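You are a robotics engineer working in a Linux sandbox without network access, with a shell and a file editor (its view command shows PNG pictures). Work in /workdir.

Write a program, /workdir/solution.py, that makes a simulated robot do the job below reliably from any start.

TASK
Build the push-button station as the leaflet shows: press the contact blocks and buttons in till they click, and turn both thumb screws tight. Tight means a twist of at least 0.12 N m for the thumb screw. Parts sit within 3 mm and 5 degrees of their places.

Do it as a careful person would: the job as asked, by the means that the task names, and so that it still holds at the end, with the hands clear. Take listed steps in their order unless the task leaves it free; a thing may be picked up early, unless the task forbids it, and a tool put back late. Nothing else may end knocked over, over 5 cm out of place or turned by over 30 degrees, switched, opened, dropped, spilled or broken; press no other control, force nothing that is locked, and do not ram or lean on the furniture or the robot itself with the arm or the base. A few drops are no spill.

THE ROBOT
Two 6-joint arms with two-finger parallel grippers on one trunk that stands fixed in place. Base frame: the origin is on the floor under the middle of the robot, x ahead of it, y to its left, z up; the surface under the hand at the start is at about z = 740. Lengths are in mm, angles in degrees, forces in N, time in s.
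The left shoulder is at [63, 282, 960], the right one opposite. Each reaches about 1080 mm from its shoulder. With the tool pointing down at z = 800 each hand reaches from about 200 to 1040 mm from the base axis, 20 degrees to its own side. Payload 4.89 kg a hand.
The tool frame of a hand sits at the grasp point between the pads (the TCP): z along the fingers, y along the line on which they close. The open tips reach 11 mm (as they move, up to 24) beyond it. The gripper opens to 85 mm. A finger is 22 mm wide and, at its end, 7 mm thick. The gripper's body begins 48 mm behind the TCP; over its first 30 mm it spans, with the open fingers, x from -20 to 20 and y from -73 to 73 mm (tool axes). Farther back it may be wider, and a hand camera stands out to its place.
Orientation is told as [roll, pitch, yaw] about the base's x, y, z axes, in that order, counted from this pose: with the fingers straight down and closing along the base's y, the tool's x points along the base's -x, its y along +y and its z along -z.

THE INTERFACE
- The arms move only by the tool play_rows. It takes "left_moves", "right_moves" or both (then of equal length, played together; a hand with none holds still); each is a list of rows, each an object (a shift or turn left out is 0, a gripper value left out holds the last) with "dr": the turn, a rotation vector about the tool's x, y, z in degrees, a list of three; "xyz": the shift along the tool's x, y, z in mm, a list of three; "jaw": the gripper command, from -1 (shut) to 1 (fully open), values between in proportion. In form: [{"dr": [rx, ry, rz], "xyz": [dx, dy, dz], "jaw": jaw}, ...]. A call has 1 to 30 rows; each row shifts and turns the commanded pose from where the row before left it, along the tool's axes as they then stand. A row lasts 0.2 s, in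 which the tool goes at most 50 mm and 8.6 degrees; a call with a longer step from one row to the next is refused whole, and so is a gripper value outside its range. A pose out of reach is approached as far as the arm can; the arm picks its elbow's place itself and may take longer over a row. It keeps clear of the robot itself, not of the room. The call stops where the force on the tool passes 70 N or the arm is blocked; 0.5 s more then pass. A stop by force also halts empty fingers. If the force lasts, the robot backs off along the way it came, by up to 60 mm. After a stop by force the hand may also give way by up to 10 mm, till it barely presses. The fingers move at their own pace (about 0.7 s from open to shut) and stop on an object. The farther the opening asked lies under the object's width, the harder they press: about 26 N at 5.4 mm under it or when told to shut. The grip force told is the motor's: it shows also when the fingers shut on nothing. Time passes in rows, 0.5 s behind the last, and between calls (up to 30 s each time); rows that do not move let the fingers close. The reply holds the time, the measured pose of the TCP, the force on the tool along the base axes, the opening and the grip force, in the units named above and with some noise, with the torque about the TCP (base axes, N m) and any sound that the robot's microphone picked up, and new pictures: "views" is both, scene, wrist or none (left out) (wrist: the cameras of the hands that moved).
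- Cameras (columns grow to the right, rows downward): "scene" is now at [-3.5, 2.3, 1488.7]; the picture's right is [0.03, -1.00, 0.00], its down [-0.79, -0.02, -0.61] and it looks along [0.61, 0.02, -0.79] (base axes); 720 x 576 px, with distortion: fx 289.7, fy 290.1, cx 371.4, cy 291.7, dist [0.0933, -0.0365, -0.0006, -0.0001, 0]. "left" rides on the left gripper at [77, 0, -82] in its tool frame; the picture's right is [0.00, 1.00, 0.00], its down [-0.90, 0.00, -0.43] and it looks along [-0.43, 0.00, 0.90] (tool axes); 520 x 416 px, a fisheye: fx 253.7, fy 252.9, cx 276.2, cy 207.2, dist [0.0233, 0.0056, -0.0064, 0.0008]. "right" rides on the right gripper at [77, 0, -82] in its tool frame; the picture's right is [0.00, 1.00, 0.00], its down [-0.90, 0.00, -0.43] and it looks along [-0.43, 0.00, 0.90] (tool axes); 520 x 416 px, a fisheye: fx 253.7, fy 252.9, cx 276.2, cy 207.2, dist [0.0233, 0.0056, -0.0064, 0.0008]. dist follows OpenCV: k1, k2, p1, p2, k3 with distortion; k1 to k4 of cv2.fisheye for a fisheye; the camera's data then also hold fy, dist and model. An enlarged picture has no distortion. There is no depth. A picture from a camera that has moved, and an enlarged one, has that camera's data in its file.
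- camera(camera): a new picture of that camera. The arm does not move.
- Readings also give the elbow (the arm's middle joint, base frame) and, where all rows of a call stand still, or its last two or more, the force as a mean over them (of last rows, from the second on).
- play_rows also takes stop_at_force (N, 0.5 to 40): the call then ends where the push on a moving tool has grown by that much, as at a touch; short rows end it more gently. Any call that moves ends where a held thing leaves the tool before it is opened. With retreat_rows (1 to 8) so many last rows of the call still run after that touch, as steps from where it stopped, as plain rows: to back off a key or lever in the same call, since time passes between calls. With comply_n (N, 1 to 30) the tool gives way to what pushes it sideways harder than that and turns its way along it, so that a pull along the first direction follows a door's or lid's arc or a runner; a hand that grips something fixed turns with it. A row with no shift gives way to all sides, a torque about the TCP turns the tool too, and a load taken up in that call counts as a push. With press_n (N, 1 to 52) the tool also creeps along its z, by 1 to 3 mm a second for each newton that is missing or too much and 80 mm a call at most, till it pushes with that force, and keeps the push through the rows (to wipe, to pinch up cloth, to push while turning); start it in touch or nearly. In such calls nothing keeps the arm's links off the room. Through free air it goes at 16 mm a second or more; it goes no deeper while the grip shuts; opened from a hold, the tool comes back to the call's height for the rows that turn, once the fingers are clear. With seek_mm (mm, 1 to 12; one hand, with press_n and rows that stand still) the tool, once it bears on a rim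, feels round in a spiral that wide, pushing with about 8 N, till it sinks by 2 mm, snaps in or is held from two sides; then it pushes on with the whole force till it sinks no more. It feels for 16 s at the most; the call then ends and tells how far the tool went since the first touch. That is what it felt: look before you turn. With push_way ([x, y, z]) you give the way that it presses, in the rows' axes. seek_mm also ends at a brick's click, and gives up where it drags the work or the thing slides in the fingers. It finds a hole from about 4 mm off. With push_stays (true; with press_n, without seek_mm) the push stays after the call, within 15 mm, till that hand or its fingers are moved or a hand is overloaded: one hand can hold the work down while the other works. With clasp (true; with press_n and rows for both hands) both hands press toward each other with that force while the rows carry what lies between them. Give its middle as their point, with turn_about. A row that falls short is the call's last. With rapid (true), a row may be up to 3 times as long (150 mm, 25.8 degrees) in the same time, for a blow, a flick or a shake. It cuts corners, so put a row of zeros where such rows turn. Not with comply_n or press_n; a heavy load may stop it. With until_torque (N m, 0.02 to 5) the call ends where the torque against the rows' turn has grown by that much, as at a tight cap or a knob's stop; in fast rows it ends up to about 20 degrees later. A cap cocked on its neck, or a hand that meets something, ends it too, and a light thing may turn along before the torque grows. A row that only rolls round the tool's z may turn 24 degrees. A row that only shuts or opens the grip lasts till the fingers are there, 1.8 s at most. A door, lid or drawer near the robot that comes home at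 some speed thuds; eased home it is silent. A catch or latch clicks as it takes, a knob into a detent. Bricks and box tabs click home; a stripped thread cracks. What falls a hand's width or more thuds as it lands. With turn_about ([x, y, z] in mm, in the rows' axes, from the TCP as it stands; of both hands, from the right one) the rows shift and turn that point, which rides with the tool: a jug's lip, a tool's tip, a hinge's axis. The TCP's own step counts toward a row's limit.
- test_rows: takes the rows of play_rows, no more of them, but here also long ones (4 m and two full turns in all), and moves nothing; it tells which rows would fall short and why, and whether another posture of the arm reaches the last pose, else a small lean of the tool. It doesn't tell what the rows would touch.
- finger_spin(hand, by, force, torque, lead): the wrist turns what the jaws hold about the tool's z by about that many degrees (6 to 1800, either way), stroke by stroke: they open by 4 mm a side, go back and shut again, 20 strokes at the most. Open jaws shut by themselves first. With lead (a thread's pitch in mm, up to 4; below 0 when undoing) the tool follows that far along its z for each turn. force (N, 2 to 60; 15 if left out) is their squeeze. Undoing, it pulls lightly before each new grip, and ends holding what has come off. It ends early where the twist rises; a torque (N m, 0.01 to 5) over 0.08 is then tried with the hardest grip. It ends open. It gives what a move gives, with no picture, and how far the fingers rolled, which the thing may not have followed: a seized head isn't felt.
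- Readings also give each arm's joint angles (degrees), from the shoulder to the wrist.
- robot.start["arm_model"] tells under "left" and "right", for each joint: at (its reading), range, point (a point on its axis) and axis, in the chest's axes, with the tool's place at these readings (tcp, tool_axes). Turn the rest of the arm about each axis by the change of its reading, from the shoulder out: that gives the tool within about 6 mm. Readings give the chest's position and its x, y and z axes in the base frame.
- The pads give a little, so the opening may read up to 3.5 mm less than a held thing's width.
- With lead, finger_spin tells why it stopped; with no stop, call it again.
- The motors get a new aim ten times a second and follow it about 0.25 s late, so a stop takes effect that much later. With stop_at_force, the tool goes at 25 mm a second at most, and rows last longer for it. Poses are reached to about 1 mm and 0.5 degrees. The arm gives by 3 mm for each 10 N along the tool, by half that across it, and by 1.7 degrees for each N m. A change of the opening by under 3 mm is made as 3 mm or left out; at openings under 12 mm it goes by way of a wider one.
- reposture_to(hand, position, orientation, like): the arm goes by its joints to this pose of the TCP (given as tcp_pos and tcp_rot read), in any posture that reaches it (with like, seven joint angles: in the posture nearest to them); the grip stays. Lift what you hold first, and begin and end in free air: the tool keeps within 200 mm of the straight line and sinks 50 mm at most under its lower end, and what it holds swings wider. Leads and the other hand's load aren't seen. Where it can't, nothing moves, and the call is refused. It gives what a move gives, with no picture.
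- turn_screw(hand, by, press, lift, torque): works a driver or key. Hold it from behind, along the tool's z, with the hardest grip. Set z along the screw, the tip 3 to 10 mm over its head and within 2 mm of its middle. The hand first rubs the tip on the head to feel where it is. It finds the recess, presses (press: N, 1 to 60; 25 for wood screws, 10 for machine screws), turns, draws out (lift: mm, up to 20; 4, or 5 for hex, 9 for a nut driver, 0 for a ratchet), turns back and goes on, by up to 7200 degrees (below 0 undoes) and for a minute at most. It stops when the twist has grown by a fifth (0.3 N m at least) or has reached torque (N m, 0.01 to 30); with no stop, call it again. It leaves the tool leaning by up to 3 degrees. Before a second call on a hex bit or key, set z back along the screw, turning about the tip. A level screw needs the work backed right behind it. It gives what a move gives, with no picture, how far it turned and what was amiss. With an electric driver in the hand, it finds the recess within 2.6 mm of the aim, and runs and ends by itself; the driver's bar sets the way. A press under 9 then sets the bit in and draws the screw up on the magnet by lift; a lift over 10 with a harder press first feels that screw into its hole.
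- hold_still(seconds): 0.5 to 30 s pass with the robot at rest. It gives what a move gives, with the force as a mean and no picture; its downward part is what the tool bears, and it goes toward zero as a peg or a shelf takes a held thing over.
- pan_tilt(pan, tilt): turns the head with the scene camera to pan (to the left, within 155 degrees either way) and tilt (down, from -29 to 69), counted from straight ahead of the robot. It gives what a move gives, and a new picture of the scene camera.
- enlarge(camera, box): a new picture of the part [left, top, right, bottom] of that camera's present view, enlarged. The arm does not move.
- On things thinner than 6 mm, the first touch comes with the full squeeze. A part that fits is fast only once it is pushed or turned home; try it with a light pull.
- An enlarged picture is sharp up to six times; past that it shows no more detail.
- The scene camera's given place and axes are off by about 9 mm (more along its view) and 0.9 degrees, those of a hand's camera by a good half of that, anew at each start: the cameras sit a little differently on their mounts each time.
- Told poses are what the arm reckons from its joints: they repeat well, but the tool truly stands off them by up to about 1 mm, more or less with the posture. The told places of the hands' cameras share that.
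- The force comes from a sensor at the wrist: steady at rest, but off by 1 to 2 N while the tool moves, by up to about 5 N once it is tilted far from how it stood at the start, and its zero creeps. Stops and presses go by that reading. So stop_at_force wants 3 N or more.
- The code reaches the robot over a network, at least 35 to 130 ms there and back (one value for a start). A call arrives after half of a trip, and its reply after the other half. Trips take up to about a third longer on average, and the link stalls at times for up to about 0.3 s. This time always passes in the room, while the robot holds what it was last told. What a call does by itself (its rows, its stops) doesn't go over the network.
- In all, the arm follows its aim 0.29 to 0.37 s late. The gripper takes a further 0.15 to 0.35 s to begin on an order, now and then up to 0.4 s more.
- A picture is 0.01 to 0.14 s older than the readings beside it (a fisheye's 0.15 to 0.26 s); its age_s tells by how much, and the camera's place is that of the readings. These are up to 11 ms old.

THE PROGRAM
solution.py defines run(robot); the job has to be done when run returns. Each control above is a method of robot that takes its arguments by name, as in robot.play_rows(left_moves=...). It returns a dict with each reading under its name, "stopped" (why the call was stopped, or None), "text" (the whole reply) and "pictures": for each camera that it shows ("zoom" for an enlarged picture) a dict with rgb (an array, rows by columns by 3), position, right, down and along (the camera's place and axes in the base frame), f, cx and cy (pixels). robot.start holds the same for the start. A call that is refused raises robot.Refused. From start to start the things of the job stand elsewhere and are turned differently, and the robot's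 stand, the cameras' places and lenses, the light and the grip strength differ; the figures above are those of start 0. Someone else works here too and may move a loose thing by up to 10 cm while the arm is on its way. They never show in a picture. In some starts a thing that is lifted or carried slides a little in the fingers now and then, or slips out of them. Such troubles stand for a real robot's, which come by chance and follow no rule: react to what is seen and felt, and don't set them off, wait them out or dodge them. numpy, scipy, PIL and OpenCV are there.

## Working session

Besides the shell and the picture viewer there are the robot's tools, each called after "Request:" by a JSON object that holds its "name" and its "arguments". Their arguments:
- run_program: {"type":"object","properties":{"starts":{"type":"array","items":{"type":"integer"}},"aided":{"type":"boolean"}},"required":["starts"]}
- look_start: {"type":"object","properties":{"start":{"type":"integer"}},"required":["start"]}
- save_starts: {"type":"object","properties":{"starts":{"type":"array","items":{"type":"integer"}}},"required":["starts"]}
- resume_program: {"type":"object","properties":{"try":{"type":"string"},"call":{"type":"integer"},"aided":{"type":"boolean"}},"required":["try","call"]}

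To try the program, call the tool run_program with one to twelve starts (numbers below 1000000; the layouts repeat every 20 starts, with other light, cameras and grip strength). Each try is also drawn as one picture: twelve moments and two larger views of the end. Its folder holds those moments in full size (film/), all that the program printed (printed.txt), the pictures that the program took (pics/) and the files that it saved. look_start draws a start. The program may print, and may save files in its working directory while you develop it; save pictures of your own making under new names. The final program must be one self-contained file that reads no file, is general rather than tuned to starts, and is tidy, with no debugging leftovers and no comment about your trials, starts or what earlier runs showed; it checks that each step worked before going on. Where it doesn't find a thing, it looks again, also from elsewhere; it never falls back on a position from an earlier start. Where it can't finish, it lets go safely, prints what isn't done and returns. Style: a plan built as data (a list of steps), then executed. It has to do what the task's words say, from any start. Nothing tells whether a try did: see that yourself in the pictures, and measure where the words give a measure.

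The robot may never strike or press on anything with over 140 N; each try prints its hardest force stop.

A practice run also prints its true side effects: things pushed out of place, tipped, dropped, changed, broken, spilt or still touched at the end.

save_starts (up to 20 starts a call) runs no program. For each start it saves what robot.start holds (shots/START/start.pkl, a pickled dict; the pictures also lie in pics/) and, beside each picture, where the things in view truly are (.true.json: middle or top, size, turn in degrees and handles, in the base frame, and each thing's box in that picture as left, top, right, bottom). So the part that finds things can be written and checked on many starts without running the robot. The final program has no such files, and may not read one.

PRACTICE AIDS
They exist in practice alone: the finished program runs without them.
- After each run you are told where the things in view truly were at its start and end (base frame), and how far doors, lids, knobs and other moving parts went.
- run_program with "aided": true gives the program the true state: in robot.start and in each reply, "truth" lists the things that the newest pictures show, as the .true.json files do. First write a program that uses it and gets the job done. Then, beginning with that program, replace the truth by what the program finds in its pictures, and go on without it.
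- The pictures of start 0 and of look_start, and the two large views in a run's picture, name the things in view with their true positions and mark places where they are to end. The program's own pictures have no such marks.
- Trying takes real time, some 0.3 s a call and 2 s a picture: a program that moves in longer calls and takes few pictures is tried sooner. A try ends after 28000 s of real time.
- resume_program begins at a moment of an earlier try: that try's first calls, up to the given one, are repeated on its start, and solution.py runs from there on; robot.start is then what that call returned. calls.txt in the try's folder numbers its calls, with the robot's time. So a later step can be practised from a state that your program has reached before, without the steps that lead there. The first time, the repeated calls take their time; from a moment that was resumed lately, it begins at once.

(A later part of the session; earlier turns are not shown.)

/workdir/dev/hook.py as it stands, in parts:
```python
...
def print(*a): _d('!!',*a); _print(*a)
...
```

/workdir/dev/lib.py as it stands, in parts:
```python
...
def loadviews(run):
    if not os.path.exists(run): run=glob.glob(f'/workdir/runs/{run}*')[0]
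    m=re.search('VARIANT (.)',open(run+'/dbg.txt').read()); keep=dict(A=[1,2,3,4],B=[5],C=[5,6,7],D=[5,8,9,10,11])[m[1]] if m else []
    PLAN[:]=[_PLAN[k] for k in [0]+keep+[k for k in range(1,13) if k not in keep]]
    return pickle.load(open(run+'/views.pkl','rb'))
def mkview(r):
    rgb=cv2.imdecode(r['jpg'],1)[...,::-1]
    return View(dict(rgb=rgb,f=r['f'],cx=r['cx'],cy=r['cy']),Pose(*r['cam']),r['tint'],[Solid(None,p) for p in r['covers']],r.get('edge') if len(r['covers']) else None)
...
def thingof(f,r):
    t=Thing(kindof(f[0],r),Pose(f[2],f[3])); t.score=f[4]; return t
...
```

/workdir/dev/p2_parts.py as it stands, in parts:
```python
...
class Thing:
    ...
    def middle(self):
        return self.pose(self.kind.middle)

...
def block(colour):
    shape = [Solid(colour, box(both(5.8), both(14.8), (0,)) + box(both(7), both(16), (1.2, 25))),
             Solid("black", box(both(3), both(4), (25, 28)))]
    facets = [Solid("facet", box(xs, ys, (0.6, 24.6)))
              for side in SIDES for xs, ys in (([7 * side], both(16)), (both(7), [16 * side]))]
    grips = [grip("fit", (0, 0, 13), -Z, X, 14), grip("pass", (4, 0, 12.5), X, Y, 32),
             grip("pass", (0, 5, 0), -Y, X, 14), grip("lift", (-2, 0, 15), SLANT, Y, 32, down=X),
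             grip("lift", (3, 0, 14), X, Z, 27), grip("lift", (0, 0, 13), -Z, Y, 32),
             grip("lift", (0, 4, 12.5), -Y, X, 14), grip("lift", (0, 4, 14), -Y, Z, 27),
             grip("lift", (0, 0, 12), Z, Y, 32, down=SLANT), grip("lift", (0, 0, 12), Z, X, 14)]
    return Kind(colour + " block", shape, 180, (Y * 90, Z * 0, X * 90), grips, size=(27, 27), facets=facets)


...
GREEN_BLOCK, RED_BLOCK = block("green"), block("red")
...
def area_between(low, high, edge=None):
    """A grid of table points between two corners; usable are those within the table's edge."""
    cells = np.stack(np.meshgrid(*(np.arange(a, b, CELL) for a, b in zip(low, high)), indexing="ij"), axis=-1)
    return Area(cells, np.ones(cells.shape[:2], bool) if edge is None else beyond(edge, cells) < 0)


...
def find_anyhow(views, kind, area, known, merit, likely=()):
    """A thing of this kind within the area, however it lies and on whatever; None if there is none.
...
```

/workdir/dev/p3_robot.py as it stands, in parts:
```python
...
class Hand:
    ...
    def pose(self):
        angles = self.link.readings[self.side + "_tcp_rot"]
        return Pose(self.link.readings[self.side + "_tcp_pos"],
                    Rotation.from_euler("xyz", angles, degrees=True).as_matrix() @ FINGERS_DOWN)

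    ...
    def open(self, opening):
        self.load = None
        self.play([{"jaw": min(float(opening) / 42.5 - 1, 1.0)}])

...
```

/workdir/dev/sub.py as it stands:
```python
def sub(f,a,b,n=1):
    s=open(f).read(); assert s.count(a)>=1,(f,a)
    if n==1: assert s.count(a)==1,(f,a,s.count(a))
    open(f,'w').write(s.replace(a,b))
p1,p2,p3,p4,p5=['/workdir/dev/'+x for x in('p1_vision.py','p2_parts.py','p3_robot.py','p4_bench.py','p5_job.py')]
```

```bash
cd /workdir; grep -h "'heard'" runs/02[1-7]_*/dbg.txt runs/032*/dbg.txt | sed "s/.*'heard': //" | cut -d"'" -f2 | sort | uniq -c; echo; grep -l "pop" runs/02[1-7]_*/dbg.txt; echo; for s in 0 4 13 14 19 6; do echo == $s; grep -B3 -A1 "pop" runs/032_start$s/dbg.txt | cut -c1-110 | grep -v "^--"; done | head -70; head -c 600 runs/028_start54/calls.txt; grep -c pop runs/028_start54/calls.txt
```

```text
     11 pop
    404 snap
      7 thud
      1 thud, thud

runs/021_start12/dbg.txt

== 0
746 v63 take  -> None left green block lift14 14.1 mid[-0.4, 0.0, 23.8] pitch0.0 lean0 
747 v63    play_rows {'stopped': 'stopped in row 3 (left hand): touch'}
747 v63 feel  -> 17.00 [ -0.7   0.1 -17. ] 
748 v63    play_rows {'heard': 'pop'}
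752 v63 pull_lightly  left third green contact block -> None  (1.2s)
== 4
153 v15 take  -> None left green block lift14 13.9 mid[-0.3, 0.0, 23.9] pitch0.1 lean0 
154 v15    play_rows {'stopped': 'stopped in row 3 (left hand): touch'}
154 v15 feel  -> 16.90 [ -0.4   0.5 -16.9] 
155 v15    play_rows {'heard': 'pop'}
159 v15 pull_lightly  left first green contact block -> None  
== 13
916 v76 take  -> None right red block lift14 14.0 mid[-0.1, 0.0, 24.6] pitch0.3 lean0 
917 v76    play_rows {'stopped': 'stopped in row 3 (right hand): touch'}
917 v76 feel  -> 16.19 [ -0.2   0.  -16.2] 
918 v76    play_rows {'heard': 'pop'}
921 v76 pull_lightly  right red contact block -> None  (1.2s)
== 14
151 v15 sight_station  -> [506.1, 47.6, 740.1]/[-0.0, -0.0, -102.4] s0.86/0.29/0.25/0.35/0.24 
151 v15 misfit  right first green contact block -> [0.11 0.08 0.16]  
157 v15 feel  -> 0.61 [-0.6  0.1 -0.2] 
159 v15    play_rows {'heard': 'pop'}
159 v15 take  -> None right green block lift14 14.1 mid[-0.5, 0.0, 24.7] pitch-0.5 lean1 
554 v45 take  -> None left green block lift14 14.1 mid[0.4, 0.0, 24.4] pitch-0.4 lean0 
556 v45    play_rows {'stopped': 'stopped in row 4 (left hand): touch'}
556 v45 feel  -> 16.40 [ -0.1   0.6 -16.4] 
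557 v45    play_rows {'heard': 'pop'}
560 v45 pull_lightly  left third green contact block -> None  (1.3s)
651 v53 misfit  right red contact block -> [0.09 0.23 0.10]  (1.4s)
658 v53 feel  -> 0.83 [ 0.7 -0.3 -0.4] 
660 v53 take  -> None right red block lift14 14.1 mid[0.7, 0.0, 24.5] pitch0.1 lean0 
662 v53    play_rows {'heard': 'pop'}
662 v53 feel  -> 0.67 [-0.3 -0.6  0.2] 
== 19
601 v63 sight_station  -> [360.4, -58.0, 740.2]/[-0.0, -0.0, -173.4] s0.87/0.31/0.31/0.48/0.30 (1.1s)
601 v63 misfit  right first green contact block -> [0.10 0.13 0.17]  (1.3s)
606 v63 feel  -> 1.27 [ 1.1  0.  -0.6] 
608 v63    play_rows {'heard': 'pop'}
608 v63 take  -> None right green block lift14 14.0 mid[-0.1, 0.0, 24.3] pitch-0.3 lean0 
1347 v141 take  -> None left green block lift14 14.0 mid[-0.6, 0.0, 24.9] pitch-0.1 lean0 
1348 v141    play_rows {'stopped': 'stopped in row 3 (left hand): touch'}
1348 v141 feel  -> 16.02 [ -0.5   0.9 -16. ] 
1349 v141    play_rows {'heard': 'pop'}
1350 v141    play_rows {'heard': 'snap'}
1558 v157 sight_station  -> [361.1, -65.4, 740.0]/[-0.0, -0.0, -172.1] s0.88/0.35/0.35/0.29/0.46 (1.1s)
1558 v157 misfit  left red contact block -> [0.11 -0.10 0.31]  (1.3s)
1563 v157 feel  -> 0.31 [ 0.1 -0.2  0.2] 
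1564 v157    play_rows {'heard': 'pop'}
1564 v157 take  -> None left red block lift14 14.0 mid[0.3, 0.0, 25.1] pitch-0.3 lean0 
== 6
1 1.2 s pan_tilt
2 4.0 s play_rows
3 6.7 s play_rows
4 6.8 s enlarge
5 6.9 s enlarge
6 20.6 s test_rows
7 24.8 s play_rows
8 24.9 s enlarge
9 25.9 s test_rows
10 28.8 s play_rows
11 28.9 s enlarge
12 30.0 s test_rows
13 36.4 s play_rows
14 36.4 s enlarge
15 41.8 s play_rows
16 41.9 s test_rows
17 46.3 s play_rows
18 46.4 s enlarge
19 48.0 s test_rows
20 52.5 s play_rows
21 52.6 s enlarge
22 54.4 s test_rows
23 60.6 s play_rows
24 60.7 s enlarge
25 66.0 s play_rows
26 66.1 s enlarge
27 66.2 s enlarge
28 67.0 s enlarge
29 67.1 s enlarge
30 72.1 s enlarge
31 72.2 s enlarge
32 72.9 s test_rows
33 0
```

```bash
cd /workdir; for s in 0 4 13 14 19 6; do echo == $s; grep -A6 -E "take .* lift(14|25|39.5) " runs/032_start$s/dbg.txt | grep -E "take|feel|pop|came out" | sed -E 's/ +-> None (left|right)//; s/mid.*//; s/^[0-9]+ v[0-9]+ //; s/\[.*//' | tr '\n' ' ' | sed 's/take/\n/g' | cut -c1-100; done
```

```text
== 0

 green block lift14 14.1  feel  -> 15.60  
 green block lift14 14.1  feel  -> 0.36  !! second green contact block: the green block came out aga
 green block lift14 14.1  feel  -> 15.99  
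 green block lift14 14.1  feel  -> 0.57  !! third green contact block: the green block came out agai
 green block lift14 14.1  feel  -> 17.00     play_rows {'heard': 'pop'} 
 red block lift14 14.1  feel  -> 0.94  feel  -> 1.99  
 red block lift14 14.1  feel  -> 15.30  
 green button lift25 24.9  feel  -> 15.91  
 blue button lift25 24.9  feel  -> 16.00  
 white button lift25 25.3  feel  -> 15.90  
 mushroom button lift39.5 40.0  feel  -> 16.47  
== 4

 green block lift14 13.9  feel  -> 16.90     play_rows {'heard': 'pop'} 
 green block lift14 13.9  feel  -> 14.99  
 green block lift14 13.9  feel  -> 16.09  
 red block lift14 13.9  feel  -> 0.52  !! red contact block: the red block came out again feel  -> 1
 red block lift14 13.9  feel  -> 15.80  
 green button lift25 24.8  feel  -> 15.90  
 blue button lift25 24.8  feel  -> 15.91  
 white button lift25 24.8  feel  -> 16.10  
 mushroom button lift39.5 40.0  feel  -> 15.86  
== 13

 green block lift14 14.0  feel  -> 16.29  
 green block lift14 14.4  feel  -> 0.92  !! second green contact block: the green block came out aga
 green block lift14 14.0  feel  -> 15.59  
 green block lift14 14.0  feel  -> 0.73  !! third green contact block: the green block came out agai
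 green block lift14 14.0  feel  -> 15.79  
 red block lift14 14.0  feel  -> 16.19     play_rows {'heard': 'pop'} 
 green button lift25 24.8  feel  -> 16.30  
 blue button lift25 24.8  feel  -> 15.71  
 white button lift25 24.8  feel  -> 16.01  
 mushroom button lift39.5 39.6  feel  -> 15.46  
== 14

 green block lift14 14.1  feel  -> 14.69  
 green block lift14 14.1  feel  -> 16.19  
 green block lift14 14.1  feel  -> 16.40     play_rows {'heard': 'pop'} 
 red block lift14 14.1     play_rows {'heard': 'pop'} feel  -> 0.67  !! red contact block: the red b
 red block lift14 14.1  feel  -> 14.69  
 green button lift25 24.7  feel  -> 16.10  
 blue button lift25 24.7  feel  -> 16.20  
 white button lift25 24.7  feel  -> 15.10  
 mushroom button lift39.5 39.9  feel  -> 15.68  
== 19

 green block lift14 14.0  feel  -> 0.89  !! first green contact block: the green block came out agai
 green block lift14 14.5  feel  -> 0.54  !! first green contact block: the green block came out agai
 green block lift14 14.0  feel  -> 15.31  
 green block lift14 14.0  feel  -> 0.69  !! second green contact block: the green block came out aga
 green block lift14 14.0  feel  -> 15.69  
 green block lift14 14.0  feel  -> 16.02     play_rows {'heard': 'pop'} 
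 red block lift14 14.0  feel  -> 14.39  
 green button lift25 24.8  feel  -> 15.90  
 blue button lift25 24.8  feel  -> 16.30  
 white button lift25 24.8  feel  -> 16.10  
 mushroom button lift39.5 39.5  feel  -> 16.27  
== 6

 green block lift14 13.9  feel  -> 0.21  !! first green contact block: the green block came out agai
 green block lift14 13.9  feel  -> 15.79  
 green block lift14 13.9  feel  -> 0.42  !! second green contact block: the green block came out aga
 green block lift14 14.5  feel  -> 0.52  !! second green contact block: the green block came out aga
 green block lift14 14.5  feel  -> 0.74  !! second green contact block: the green block came out aga
 green block lift14 14.5  feel  -> 0.48  !! second green contact block: the green block came out aga
 green block lift14 13.9  feel  -> 15.59  
 green block lift14 13.9  feel  -> 15.89  
 red block lift14 13.9  feel  -> 15.34  
 green button lift25 24.8  feel  -> 16.11  
 blue button lift25 24.8  feel  -> 16.00  
 white button lift25 25.1  feel  -> 16.81  
 mushroom button lift39.5 39.6  feel  -> 15.69  
```

```bash
cd /workdir; grep -E "FLIP|!!|locate|measure|hunt|take|survey|set_down|FITTED|DROP" runs/032_start6/dbg.txt | awk '/FITTED green/{n++} n<2' | sed -E 's/ +-> None//; s/green block/gb/g; s/contact block//g' | cut -c1-185 | head -64
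```

```text
7 v0 survey 14 new, min score 0.67 odd  clutter 470  (8.7s)
60 v8 survey 14 new, min score 0.00 odd  clutter 280  (3.7s)
60 v9 survey  clutter 290  
71 v10 measure  left <gb t90 [548.8, 11.1, 747.0] y74.0 s0.88> -> <gb t90 [547.8, 11.4, 747.0] y73.7 s0.96>  
71 v10 PRACTICE FLIP
82 v11 take left gb pass32 32.0 mid[-0.2, 0.0, 20.2] pitch90.1 lean0 
102 v12 take right gb fit14 13.9 mid[-0.1, 0.0, 24.1] pitch0.1 lean45 
146 v15 take right gb lift14 13.9 mid[-0.2, 0.0, 24.7] pitch0.3 lean0 
149 v15 !! first green : the gb came out again
156 v15 DROP at [400.4, 310.5, 1279.2] [604.8, 51.5, 820.4]
156 v15 !! first green : the gb slipped out of the right hand
162 v16 survey <gb t90 [592.4, -1.2, 747.0] y-0.2 s0.98> <station t0 [699.5, -276.5, 751.0] y174.8 s0.00> clutter 290  
180 v19 locate  right gb [699.5, -276.5, 751.0] 150 [[762.2, -282.2, 744.0]/[0.0, 0.0, 174.8]]  (3.9s)
204 v22 locate  left gb [592.4, -1.2, 747.0] 48.50 -> <gb t90 [592.2, -1.1, 747.0] y-0.6 s0.97> true  err[0.7, -0.1, 0.0] tilt 90 (9.2s)
225 v23 take left gb pass32 32.0 mid[0.2, 0.0, 19.1] pitch-90.1 lean0 
244 v24 take right gb fit14 13.9 mid[0.1, 0.0, 24.9] pitch-0.2 lean46 
306 v27 take right gb lift14 13.9 mid[-0.2, 0.0, 24.9] pitch-0.1 lean0 
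314 v28 FITTED gb  [-0.6, -0.5, 0.0] tilt 0
320 v29 survey <station t0 [695.9, -279.4, 751.0] y174.5 s0.00> clutter 250  
326 v30 measure  left <gb t90 [685.6, 78.1, 747.0] y63.2 s0.91> -> <gb t90 [685.5, 78.3, 747.0] y61.2 s0.96>  
326 v30 PRACTICE FLIP
337 v31 take left gb pass32 32.0 mid[-0.3, 0.0, 20.1] pitch89.7 lean0 
355 v32 take right gb fit14 13.9 mid[-0.2, 0.0, 24.3] pitch0.1 lean45 
411 v35 take right gb lift14 13.9 mid[0.2, 0.0, 25.1] pitch0.2 lean0 
413 v35 !! second green : the gb came out again
428 v35 set_down  right  
433 v36 survey <gb t90 [608.8, 31.0, 747.0] y1.3 s0.96> <station t0 [693.8, -281.0, 751.0] y174.3 s0.00> clutter 250  
450 v39 locate  left gb [608.8, 31.0, 747.0] 48.50 -> <gb t0 [600.8, 30.7, 752.5] y0.1 s0.70>  (13.3s)
478 v40 take right gb fit14 13.9 mid[-0.0, 0.0, 24.5] pitch0.1 lean0 
530 v43 take right gb lift14 14.5 mid[0.4, 0.0, 24.7] pitch-0.2 lean0 
532 v43 !! second green : the gb came out again
539 v43 DROP at [402.3, 311.5, 1279.7] [600.2, 0.4, 830.4]
539 v43 !! second green : the gb slipped out of the right hand
545 v44 survey <gb t90 [607.1, 0.3, 747.0] y0.1 s0.97> <station t0 [693.9, -282.7, 751.0] y174.1 s0.00> clutter 270  
561 v47 locate  right gb [693.9, -282.7, 751.0] 150 [[714.8, -284.8, 744.0]/[0.0, 0.0, 174.1]]  (4.9s)
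587 v50 locate  left gb [607.1, 0.3, 747.0] 48.50 -> <gb t0 [600.7, 0.3, 752.5] y-0.1 s0.72> true  err[0.7, 0.3, 0.0] tilt 180 (14.4s)
617 v51 take right gb fit14 13.9 mid[0.1, 0.0, 24.7] pitch0.0 lean0 
663 v54 take right gb lift14 14.5 mid[0.5, 0.0, 24.7] pitch0.3 lean0 
666 v54 !! second green : the gb came out again
674 v54 DROP at [401.9, 311.3, 1280.7] [600.2, 59.8, 818.5]
674 v54 !! second green : the gb slipped out of the right hand
680 v55 survey <gb t90 [608.1, 61.3, 747.0] y3.3 s0.95> <station t0 [694.0, -282.8, 751.0] y174.1 s0.00> clutter 260  
701 v58 locate  right gb [694.0, -282.8, 751.0] 150 [[714.9, -284.9, 744.0]/[0.0, 0.0, 174.1]]  (5.6s)
725 v61 locate  left gb [608.1, 61.3, 747.0] 48.50 -> <gb t0 [600.9, 60.5, 752.5] y0.1 s0.68> true  err[0.9, 0.5, 0.0] tilt 180 (10.9s)
754 v62 take right gb fit14 13.9 mid[0.2, 0.0, 24.6] pitch0.1 lean0 
799 v65 take right gb lift14 14.5 mid[-0.4, 0.0, 25.1] pitch0.1 lean0 
801 v65 !! second green : the gb came out again
817 v65 set_down  right  
821 v66 survey <gb t90 [639.9, 61.3, 747.0] y3.3 s0.98> <station t0 [693.2, -281.8, 751.0] y174.2 s0.00> clutter 260  
841 v69 locate  left gb [639.9, 61.3, 747.0] 48.50 -> <gb t179 [632.5, 60.5, 755.4] y179.7 s0.96> true  err[0.5, 0.4, -0.1] tilt 180 (9.4s)
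864 v70 take left gb lift32 32.0 mid[-3.3, 0.0, 23.2] pitch135.0 lean45 
879 v70 set_down  left  
883 v71 survey <gb t90 [587.5, 60.1, 747.0] y-179.3 s0.75> clutter 240  
900 v74 locate  left gb [587.5, 60.1, 747.0] 48.50 -> <gb t90 [586.7, 59.9, 747.0] y-179.8 s0.97> true  err[0.2, 0.9, 0.0] tilt 90 (9.7s)
921 v75 take left gb pass32 32.0 mid[0.4, 0.0, 20.0] pitch89.6 lean0 
938 v76 take right gb fit14 13.9 mid[0.3, 0.0, 24.6] pitch0.1 lean46 
995 v79 take right gb lift14 13.9 mid[-0.1, 0.0, 25.1] pitch0.0 lean0 
```

```bash
cd /workdir; grep -E "FLIP|!!|locate|measure|hunt|survey|set_down|FITTED|DROP" runs/032_start19/dbg.txt | awk '/FITTED green/{n++} n<3' | sed -E 's/ +-> None//; s/green block/gb/g; s/contact block//g' | cut -c1-200 | head -64
```

```text
7 v0 survey 14 new, min score 0.64 odd  clutter 2345  (9.0s)
58 v8 survey 14 new, min score 0.00 odd  clutter 2295  (3.9s)
58 v9 survey  clutter 2270  
68 v10 measure  left <gb t90 [356.6, 36.5, 747.0] y-15.3 s0.88> -> <gb t90 [357.2, 36.5, 747.0] y-14.6 s0.96>  
68 v10 PRACTICE FLIP
143 v15 !! first green : the gb came out again
156 v15 set_down  right  
160 v16 survey <gb t90 [599.4, -117.9, 747.0] y-8.1 s0.90> <station t0 [362.1, -56.0, 751.0] y-172.9 s0.00> clutter 2285  
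178 v19 locate  right gb [599.4, -117.9, 747.0] 48.50 -> <gb t0 [598.9, -118.8, 752.5] y-0.1 s0.64> true  err[-0.1, 1.2, 0.0] tilt 180 (9.2s)
246 v23 !! first green : the gb came out again
259 v23 set_down  right  
263 v24 survey <gb t90 [599.8, -148.4, 747.0] y-8.4 s0.90> <station t0 [360.0, -55.8, 751.0] y-172.9 s0.00> clutter 2300  
279 v27 locate  right gb [599.8, -148.4, 747.0] 48.50  (9.9s)
279 v27 !! first green : the gb is not where it was seen
294 v28 survey <gb t90 [599.7, -148.2, 747.0] y-8.9 s0.90> clutter 2260  
311 v31 locate  right gb [360.0, -55.8, 751.0] 150 [[422.5, -48.0, 744.0]/[-0.0, -0.0, -172.9]]  (3.8s)
330 v34 locate  right gb [599.7, -148.2, 747.0] 48.50  (10.5s)
330 v34 !! first green : the gb is not where it was seen
346 v35 survey <gb t90 [599.8, -148.3, 747.0] y-8.9 s0.89> <station t0 [359.4, -55.7, 751.0] y-173.0 s0.00> clutter 2310  
364 v38 locate  right gb [359.4, -55.7, 751.0] 150 [[422.0, -48.1, 744.0]/[-0.0, -0.0, -173.0]]  (4.0s)
384 v41 locate  right gb [599.8, -148.3, 747.0] 48.50  (9.6s)
384 v41 !! first green : the gb is not where it was seen
399 v42 survey <gb t90 [599.8, -148.3, 747.0] y-8.9 s0.89> <station t0 [359.4, -55.6, 751.0] y-173.0 s0.00> clutter 2285  
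414 v45 locate  right gb [359.4, -55.6, 751.0] 150 [[421.9, -48.0, 744.0]/[-0.0, -0.0, -173.0]]  (3.9s)
432 v48 locate  right gb [599.8, -148.3, 747.0] 48.50  (9.9s)
432 v48 !! first green : the gb is not where it was seen
447 v49 survey <station t0 [359.4, -55.8, 751.0] y-173.0 s0.00> clutter 2450 MISSING ['gb'] 
467 v52 locate  right gb [359.4, -55.8, 751.0] 150 [[421.9, -48.1, 744.0]/[-0.0, -0.0, -173.0]]  (5.2s)
510 v58 locate  left gb [481.4, 203.1, 747.0] 48.50 -> <gb t90 [482.2, 202.9, 747.0] y104.8 s0.96> true  err[-0.2, 0.3, 0.0] tilt 90 (18.5s)
621 v65 FITTED gb  [0.4, 0.1, 1.0] tilt 0
626 v66 survey <station t0 [361.0, -58.4, 751.0] y-173.3 s0.00> clutter 2450 MISSING ['gb'] 
631 v67 measure  left <gb t90 [444.7, 293.1, 747.0] y-151.6 s0.75> -> <gb t90 [444.4, 292.3, 747.0] y-150.6 s0.97>  
631 v67 PRACTICE FLIP
718 v72 !! second green : the gb came out again
734 v72 set_down  right  
739 v73 survey <gb t0 [420.9, 240.8, 752.5] y59.3 s0.79> <station t0 [361.5, -60.9, 751.0] y-173.5 s0.00> clutter 2450 MISSING ['gb'] 
755 v76 locate  left gb [420.9, 240.8, 752.5] 48.50 -> <gb t179 [419.6, 240.1, 754.6] y-119.5 s0.87>  (9.9s)
790 v77 set_down  left  
794 v78 survey <gb t90 [420.8, 227.0, 747.0] y-91.0 s0.88> clutter 2415 MISSING ['gb'] 
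812 v81 locate  left gb [420.8, 227.0, 747.0] 48.50 -> <gb t90 [420.6, 226.5, 747.0] y-89.3 s0.96> true  err[-0.4, 0.0, 0.0] tilt 90 (9.1s)
910 v87 FITTED gb  [0.1, -0.1, 0.0] tilt 0
915 v88 survey <station t0 [362.0, -61.3, 751.0] y-173.6 s0.00> clutter 2450 MISSING ['gb'] 
930 v91 locate  left gb [370.0, 0.0, 760.0] 130  
950 v94 locate  right gb [370.0, -200.0, 760.0] 130  (9.3s)
976 v97 locate  left gb [560.0, 0.0, 760.0] 130  (8.3s)
1002 v100 locate  right gb [560.0, -200.0, 760.0] 130  (15.7s)
1035 v103 locate  left gb [370.0, 200.0, 760.0] 130  
1049 v106 locate  left gb [560.0, 200.0, 760.0] 130  
1069 v109 locate  right gb [370.0, -400.0, 760.0] 130  
1083 v112 locate  right gb [560.0, -400.0, 760.0] 130  
1102 v115 locate  left gb [370.0, 400.0, 760.0] 130  
1118 v118 locate  left gb [560.0, 400.0, 760.0] 130  
1138 v121 locate  right gb [750.0, -400.0, 760.0] 130  
1156 v124 locate  left gb [750.0, 400.0, 760.0] 130  
1156 v124 !! third green : the gb is nowhere to be seen
1161 v125 survey <gb t90 [599.8, -148.3, 747.0] y-8.6 s0.89> clutter 2280  
1177 v128 locate  right gb [362.0, -61.3, 751.0] 150 [[341.2, -63.6, 744.0]/[-0.0, -0.0, -173.6]]  (4.7s)
1197 v131 locate  right gb [599.8, -148.3, 747.0] 48.50 -> <gb t179 [600.2, -149.1, 756.3] y179.9 s0.88> true  err[0.2, 0.9, 0.8] tilt 180 (9.5s)
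1234 v132 set_down  right  
1238 v133 survey <gb t90 [610.4, -137.9, 747.0] y105.8 s0.83> <station t0 [361.6, -60.7, 751.0] y-173.8 s0.00> clutter 2280  
1257 v136 locate  right gb [610.4, -137.9, 747.0] 48.50 -> <gb t90 [617.6, -141.0, 747.0] y111.3 s0.86> true  err[0.1, 0.4, 0.0] tilt 90 (17.0s)
```

```bash
cd /workdir; cat dev/t9.py; cat dev/mkcases.py; cat > dev/t11.py <<'E'
exec(open('/workdir/dev/lib.py').read())
import sys
def merit(t): return t.score*min(t.seen/45,1)
for run,ns,pts in [('032_start6',(39,50,61,69,22,74),[(608.8,31),(607,0.3),(608,61),(640,61),(592,-1),(587,60)]),('032_start19',(19,27,34,41,48,76,131),[(599,-118),(600,-148),(600,-148),(600,-148),(600,-148),(421,241),(600,-148)])][int(sys.argv[1]):][:1]:
    V=loadviews(run)
    for n,pt in zip(ns,pts):
        vs=[mkview(V[k]) for k in (n-2,n-1,n)]; r=V[n]
        known=[thingof(f,r) for f in r['things']]; p=np.array(pt)
        t0=time.time(); t=find_anyhow(vs,GREEN_BLOCK,area_between(p-48.5,p+48.5,r['edge']),known,merit)
        print(run,n,t and (round(np.degrees(np.arccos(np.clip(t.pose.R[2,2],-1,1)))),t.middle.round(1),round(t.score,2)),round(time.time()-t0),flush=True)
E
cat > /tmp/e3.py <<'E'
exec(open('/workdir/dev/sub.py').read())
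sub(p2,"(Y * 90, Z * 0, X * 90), grips, size","(Y * 90, Z * 0, X * 90, Y * 180), grips, size")
E
python3 /tmp/e3.py; python3 dev/t11.py 0 > /tmp/a.txt & python3 dev/t11.py 1 > /tmp/b.txt; wait; cat /tmp/a.txt /tmp/b.txt
```

```text
# locate benchmark on the cached cases: t9.py kindword [part k/n]
import sys; exec(open('/workdir/dev/t5.py').read().split("if __name__")[0])
C=[c for c in pickle.load(open('/workdir/pics/cases.pkl','rb')) if sys.argv[1] in c['kind']]
if os.environ.get('R'): C=[c for c in C if (c['rad']>100)==(os.environ['R']=='w')]
C=[c for c in C if not (c['d']=='025_start0' and c['n']>100)]
k,n=map(int,sys.argv[2].split('/')) if len(sys.argv)>2 else (0,1)
for c in C[k::n]:
    kind=KINDS[c['kind']]; u=c['u']; views=[mkview(r) for r in c['rs']]; r=c['rs'][-1]; known=[thingof(f,r) for f in r['things']]
    fk=copy.copy(kind); fk.shape=[*kind.shape,*kind.facets]
    b=Bench.__new__(Bench); b.edge=r['edge'] if r.get('edge') is not None else np.array([[-1,0,280.]]); b.mismatches=[]; b.foreign=cKDTree(np.empty((0,2))); b.things=known; b.station=st0=next(t for t in known if t.kind.name=='station')
    it=iter(views); b.look_down_on=lambda *a:next(it)
    t0=time.time(); f=b.locate(None,kind,c['pt'],c['rad']); dt=time.time()-t0; known=[t for t in b.things if t is not f]
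    tb=[u for u in r['truth'] if 'base' in u['name']]
    print('   station',np.round(b.station.pose.p-st0.pose.p,1)[:2],round(b.station.pose.yaw-st0.pose.yaw,1),f's{b.station.score:.2f}',tb and (np.round(st0.pose(X*-8.5)[:2]-tb[0]['centre'][:2],1),np.round(b.station.pose(X*-8.5)[:2]-tb[0]['centre'][:2],1)),f and round(f.seen),end=' ')
    if c.get('true'):
        cov=covers_near(known,np.array(u['centre']),45); t=refitted(views,Thing(fk,Pose(*c['true'])),cov,(1,1,1,3,3,3),2)
        f=f and Thing(fk,f.pose).rated(views,cov)
        ang=f and min(length(turn_of(t.pose.R.T@f.pose.R@turn(Z*a))) for a in(0,180)); box_=f and min(length(turn_of(t.pose.R.T@f.pose.R@turn(a))) for a in(0*Z,180*Z,180*X,180*Y))
        print('ok ' if f and ang<10 else 'box' if f and box_<10 else 'BAD',c['d'],c['n'],int(c['rad']),f'true s{t.score:.2f} sup{t.support():.2f}',f and f'found s{f.score:.2f} sup{f.support():.2f} ang{ang:.0f} d{length(f.middle-t.middle):.1f}',f'{dt:.0f}s',flush=True)
    else:
        ok=f is not None and length(centre(f)-u['centre'])<3.5 and abs(tilt(f)-u['tilt'])<8
        print('ok ' if ok else 'BAD',c['d'],c['n'],kind.name,int(c['rad']),(u['centre'],u['tilt']),f and (np.round(centre(f)-u['centre'],1).tolist(),round(tilt(f)),round(f.score,2)),f'{dt:.0f}s',flush=True)
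# collects locate cases (three views + truth) into pics/cases.pkl
exec(open('/workdir/dev/t5.py').read().split("if __name__")[0])
out=[]
for d in sorted(sum([glob.glob(f'/workdir/runs/{a}') for a in sys.argv[1:]],[])):
    for n,V,kind,pt,rad,known,T in cases(d):
        st=next(t for t in known if t.kind.name=='station')
        if not T: continue
        u=T[0]; off=st.pose.inverse()(np.array(u['centre']))
        odd=abs(off[0])<135 and abs(off[1])<48
        rs=[{k:v for k,v in V[k].items() if k not in('fits',)} for k in (n-2,n-1,n)]
        if odd: out.append(dict(d=d.split('/')[-1],n=n,kind=kind.name,pt=pt,rad=rad,rs=rs,u=u))
pickle.dump(out,open('/workdir/pics/cases.pkl','wb'))
print(len(out),Counter((c['kind'],c['rad']>100) for c in out))
032_start6 39 (180, array([600.9,  30.6, 755.5]), 0.93) 15
032_start6 50 (180, array([6.010e+02, 4.000e-01, 7.555e+02]), 0.95) 20
032_start6 61 (180, array([601.1,  60.7, 755.5]), 0.88) 21
032_start6 69 (180, array([632.4,  60.5, 755.5]), 0.96) 17
032_start6 22 (90, array([592.2,  -1.1, 747. ]), 0.97) 19
032_start6 74 (90, array([586.7,  59.9, 747. ]), 0.97) 18
032_start19 19 (180, array([ 598.7, -119.6,  755.5]), 0.79) 19
032_start19 27 (180, array([ 600.6, -149.5,  755.5]), 0.83) 18
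032_start19 34 (180, array([ 600.8, -149.8,  755.5]), 0.78) 14
032_start19 41 (180, array([ 600.2, -149.9,  755.5]), 0.85) 15
032_start19 48 (180, array([ 600.5, -149.7,  755.5]), 0.87) 20
032_start19 76 (180, array([419.4, 240. , 755.5]), 0.88) 13
032_start19 131 (180, array([ 600.3, -149.5,  755.5]), 0.87) 19
```

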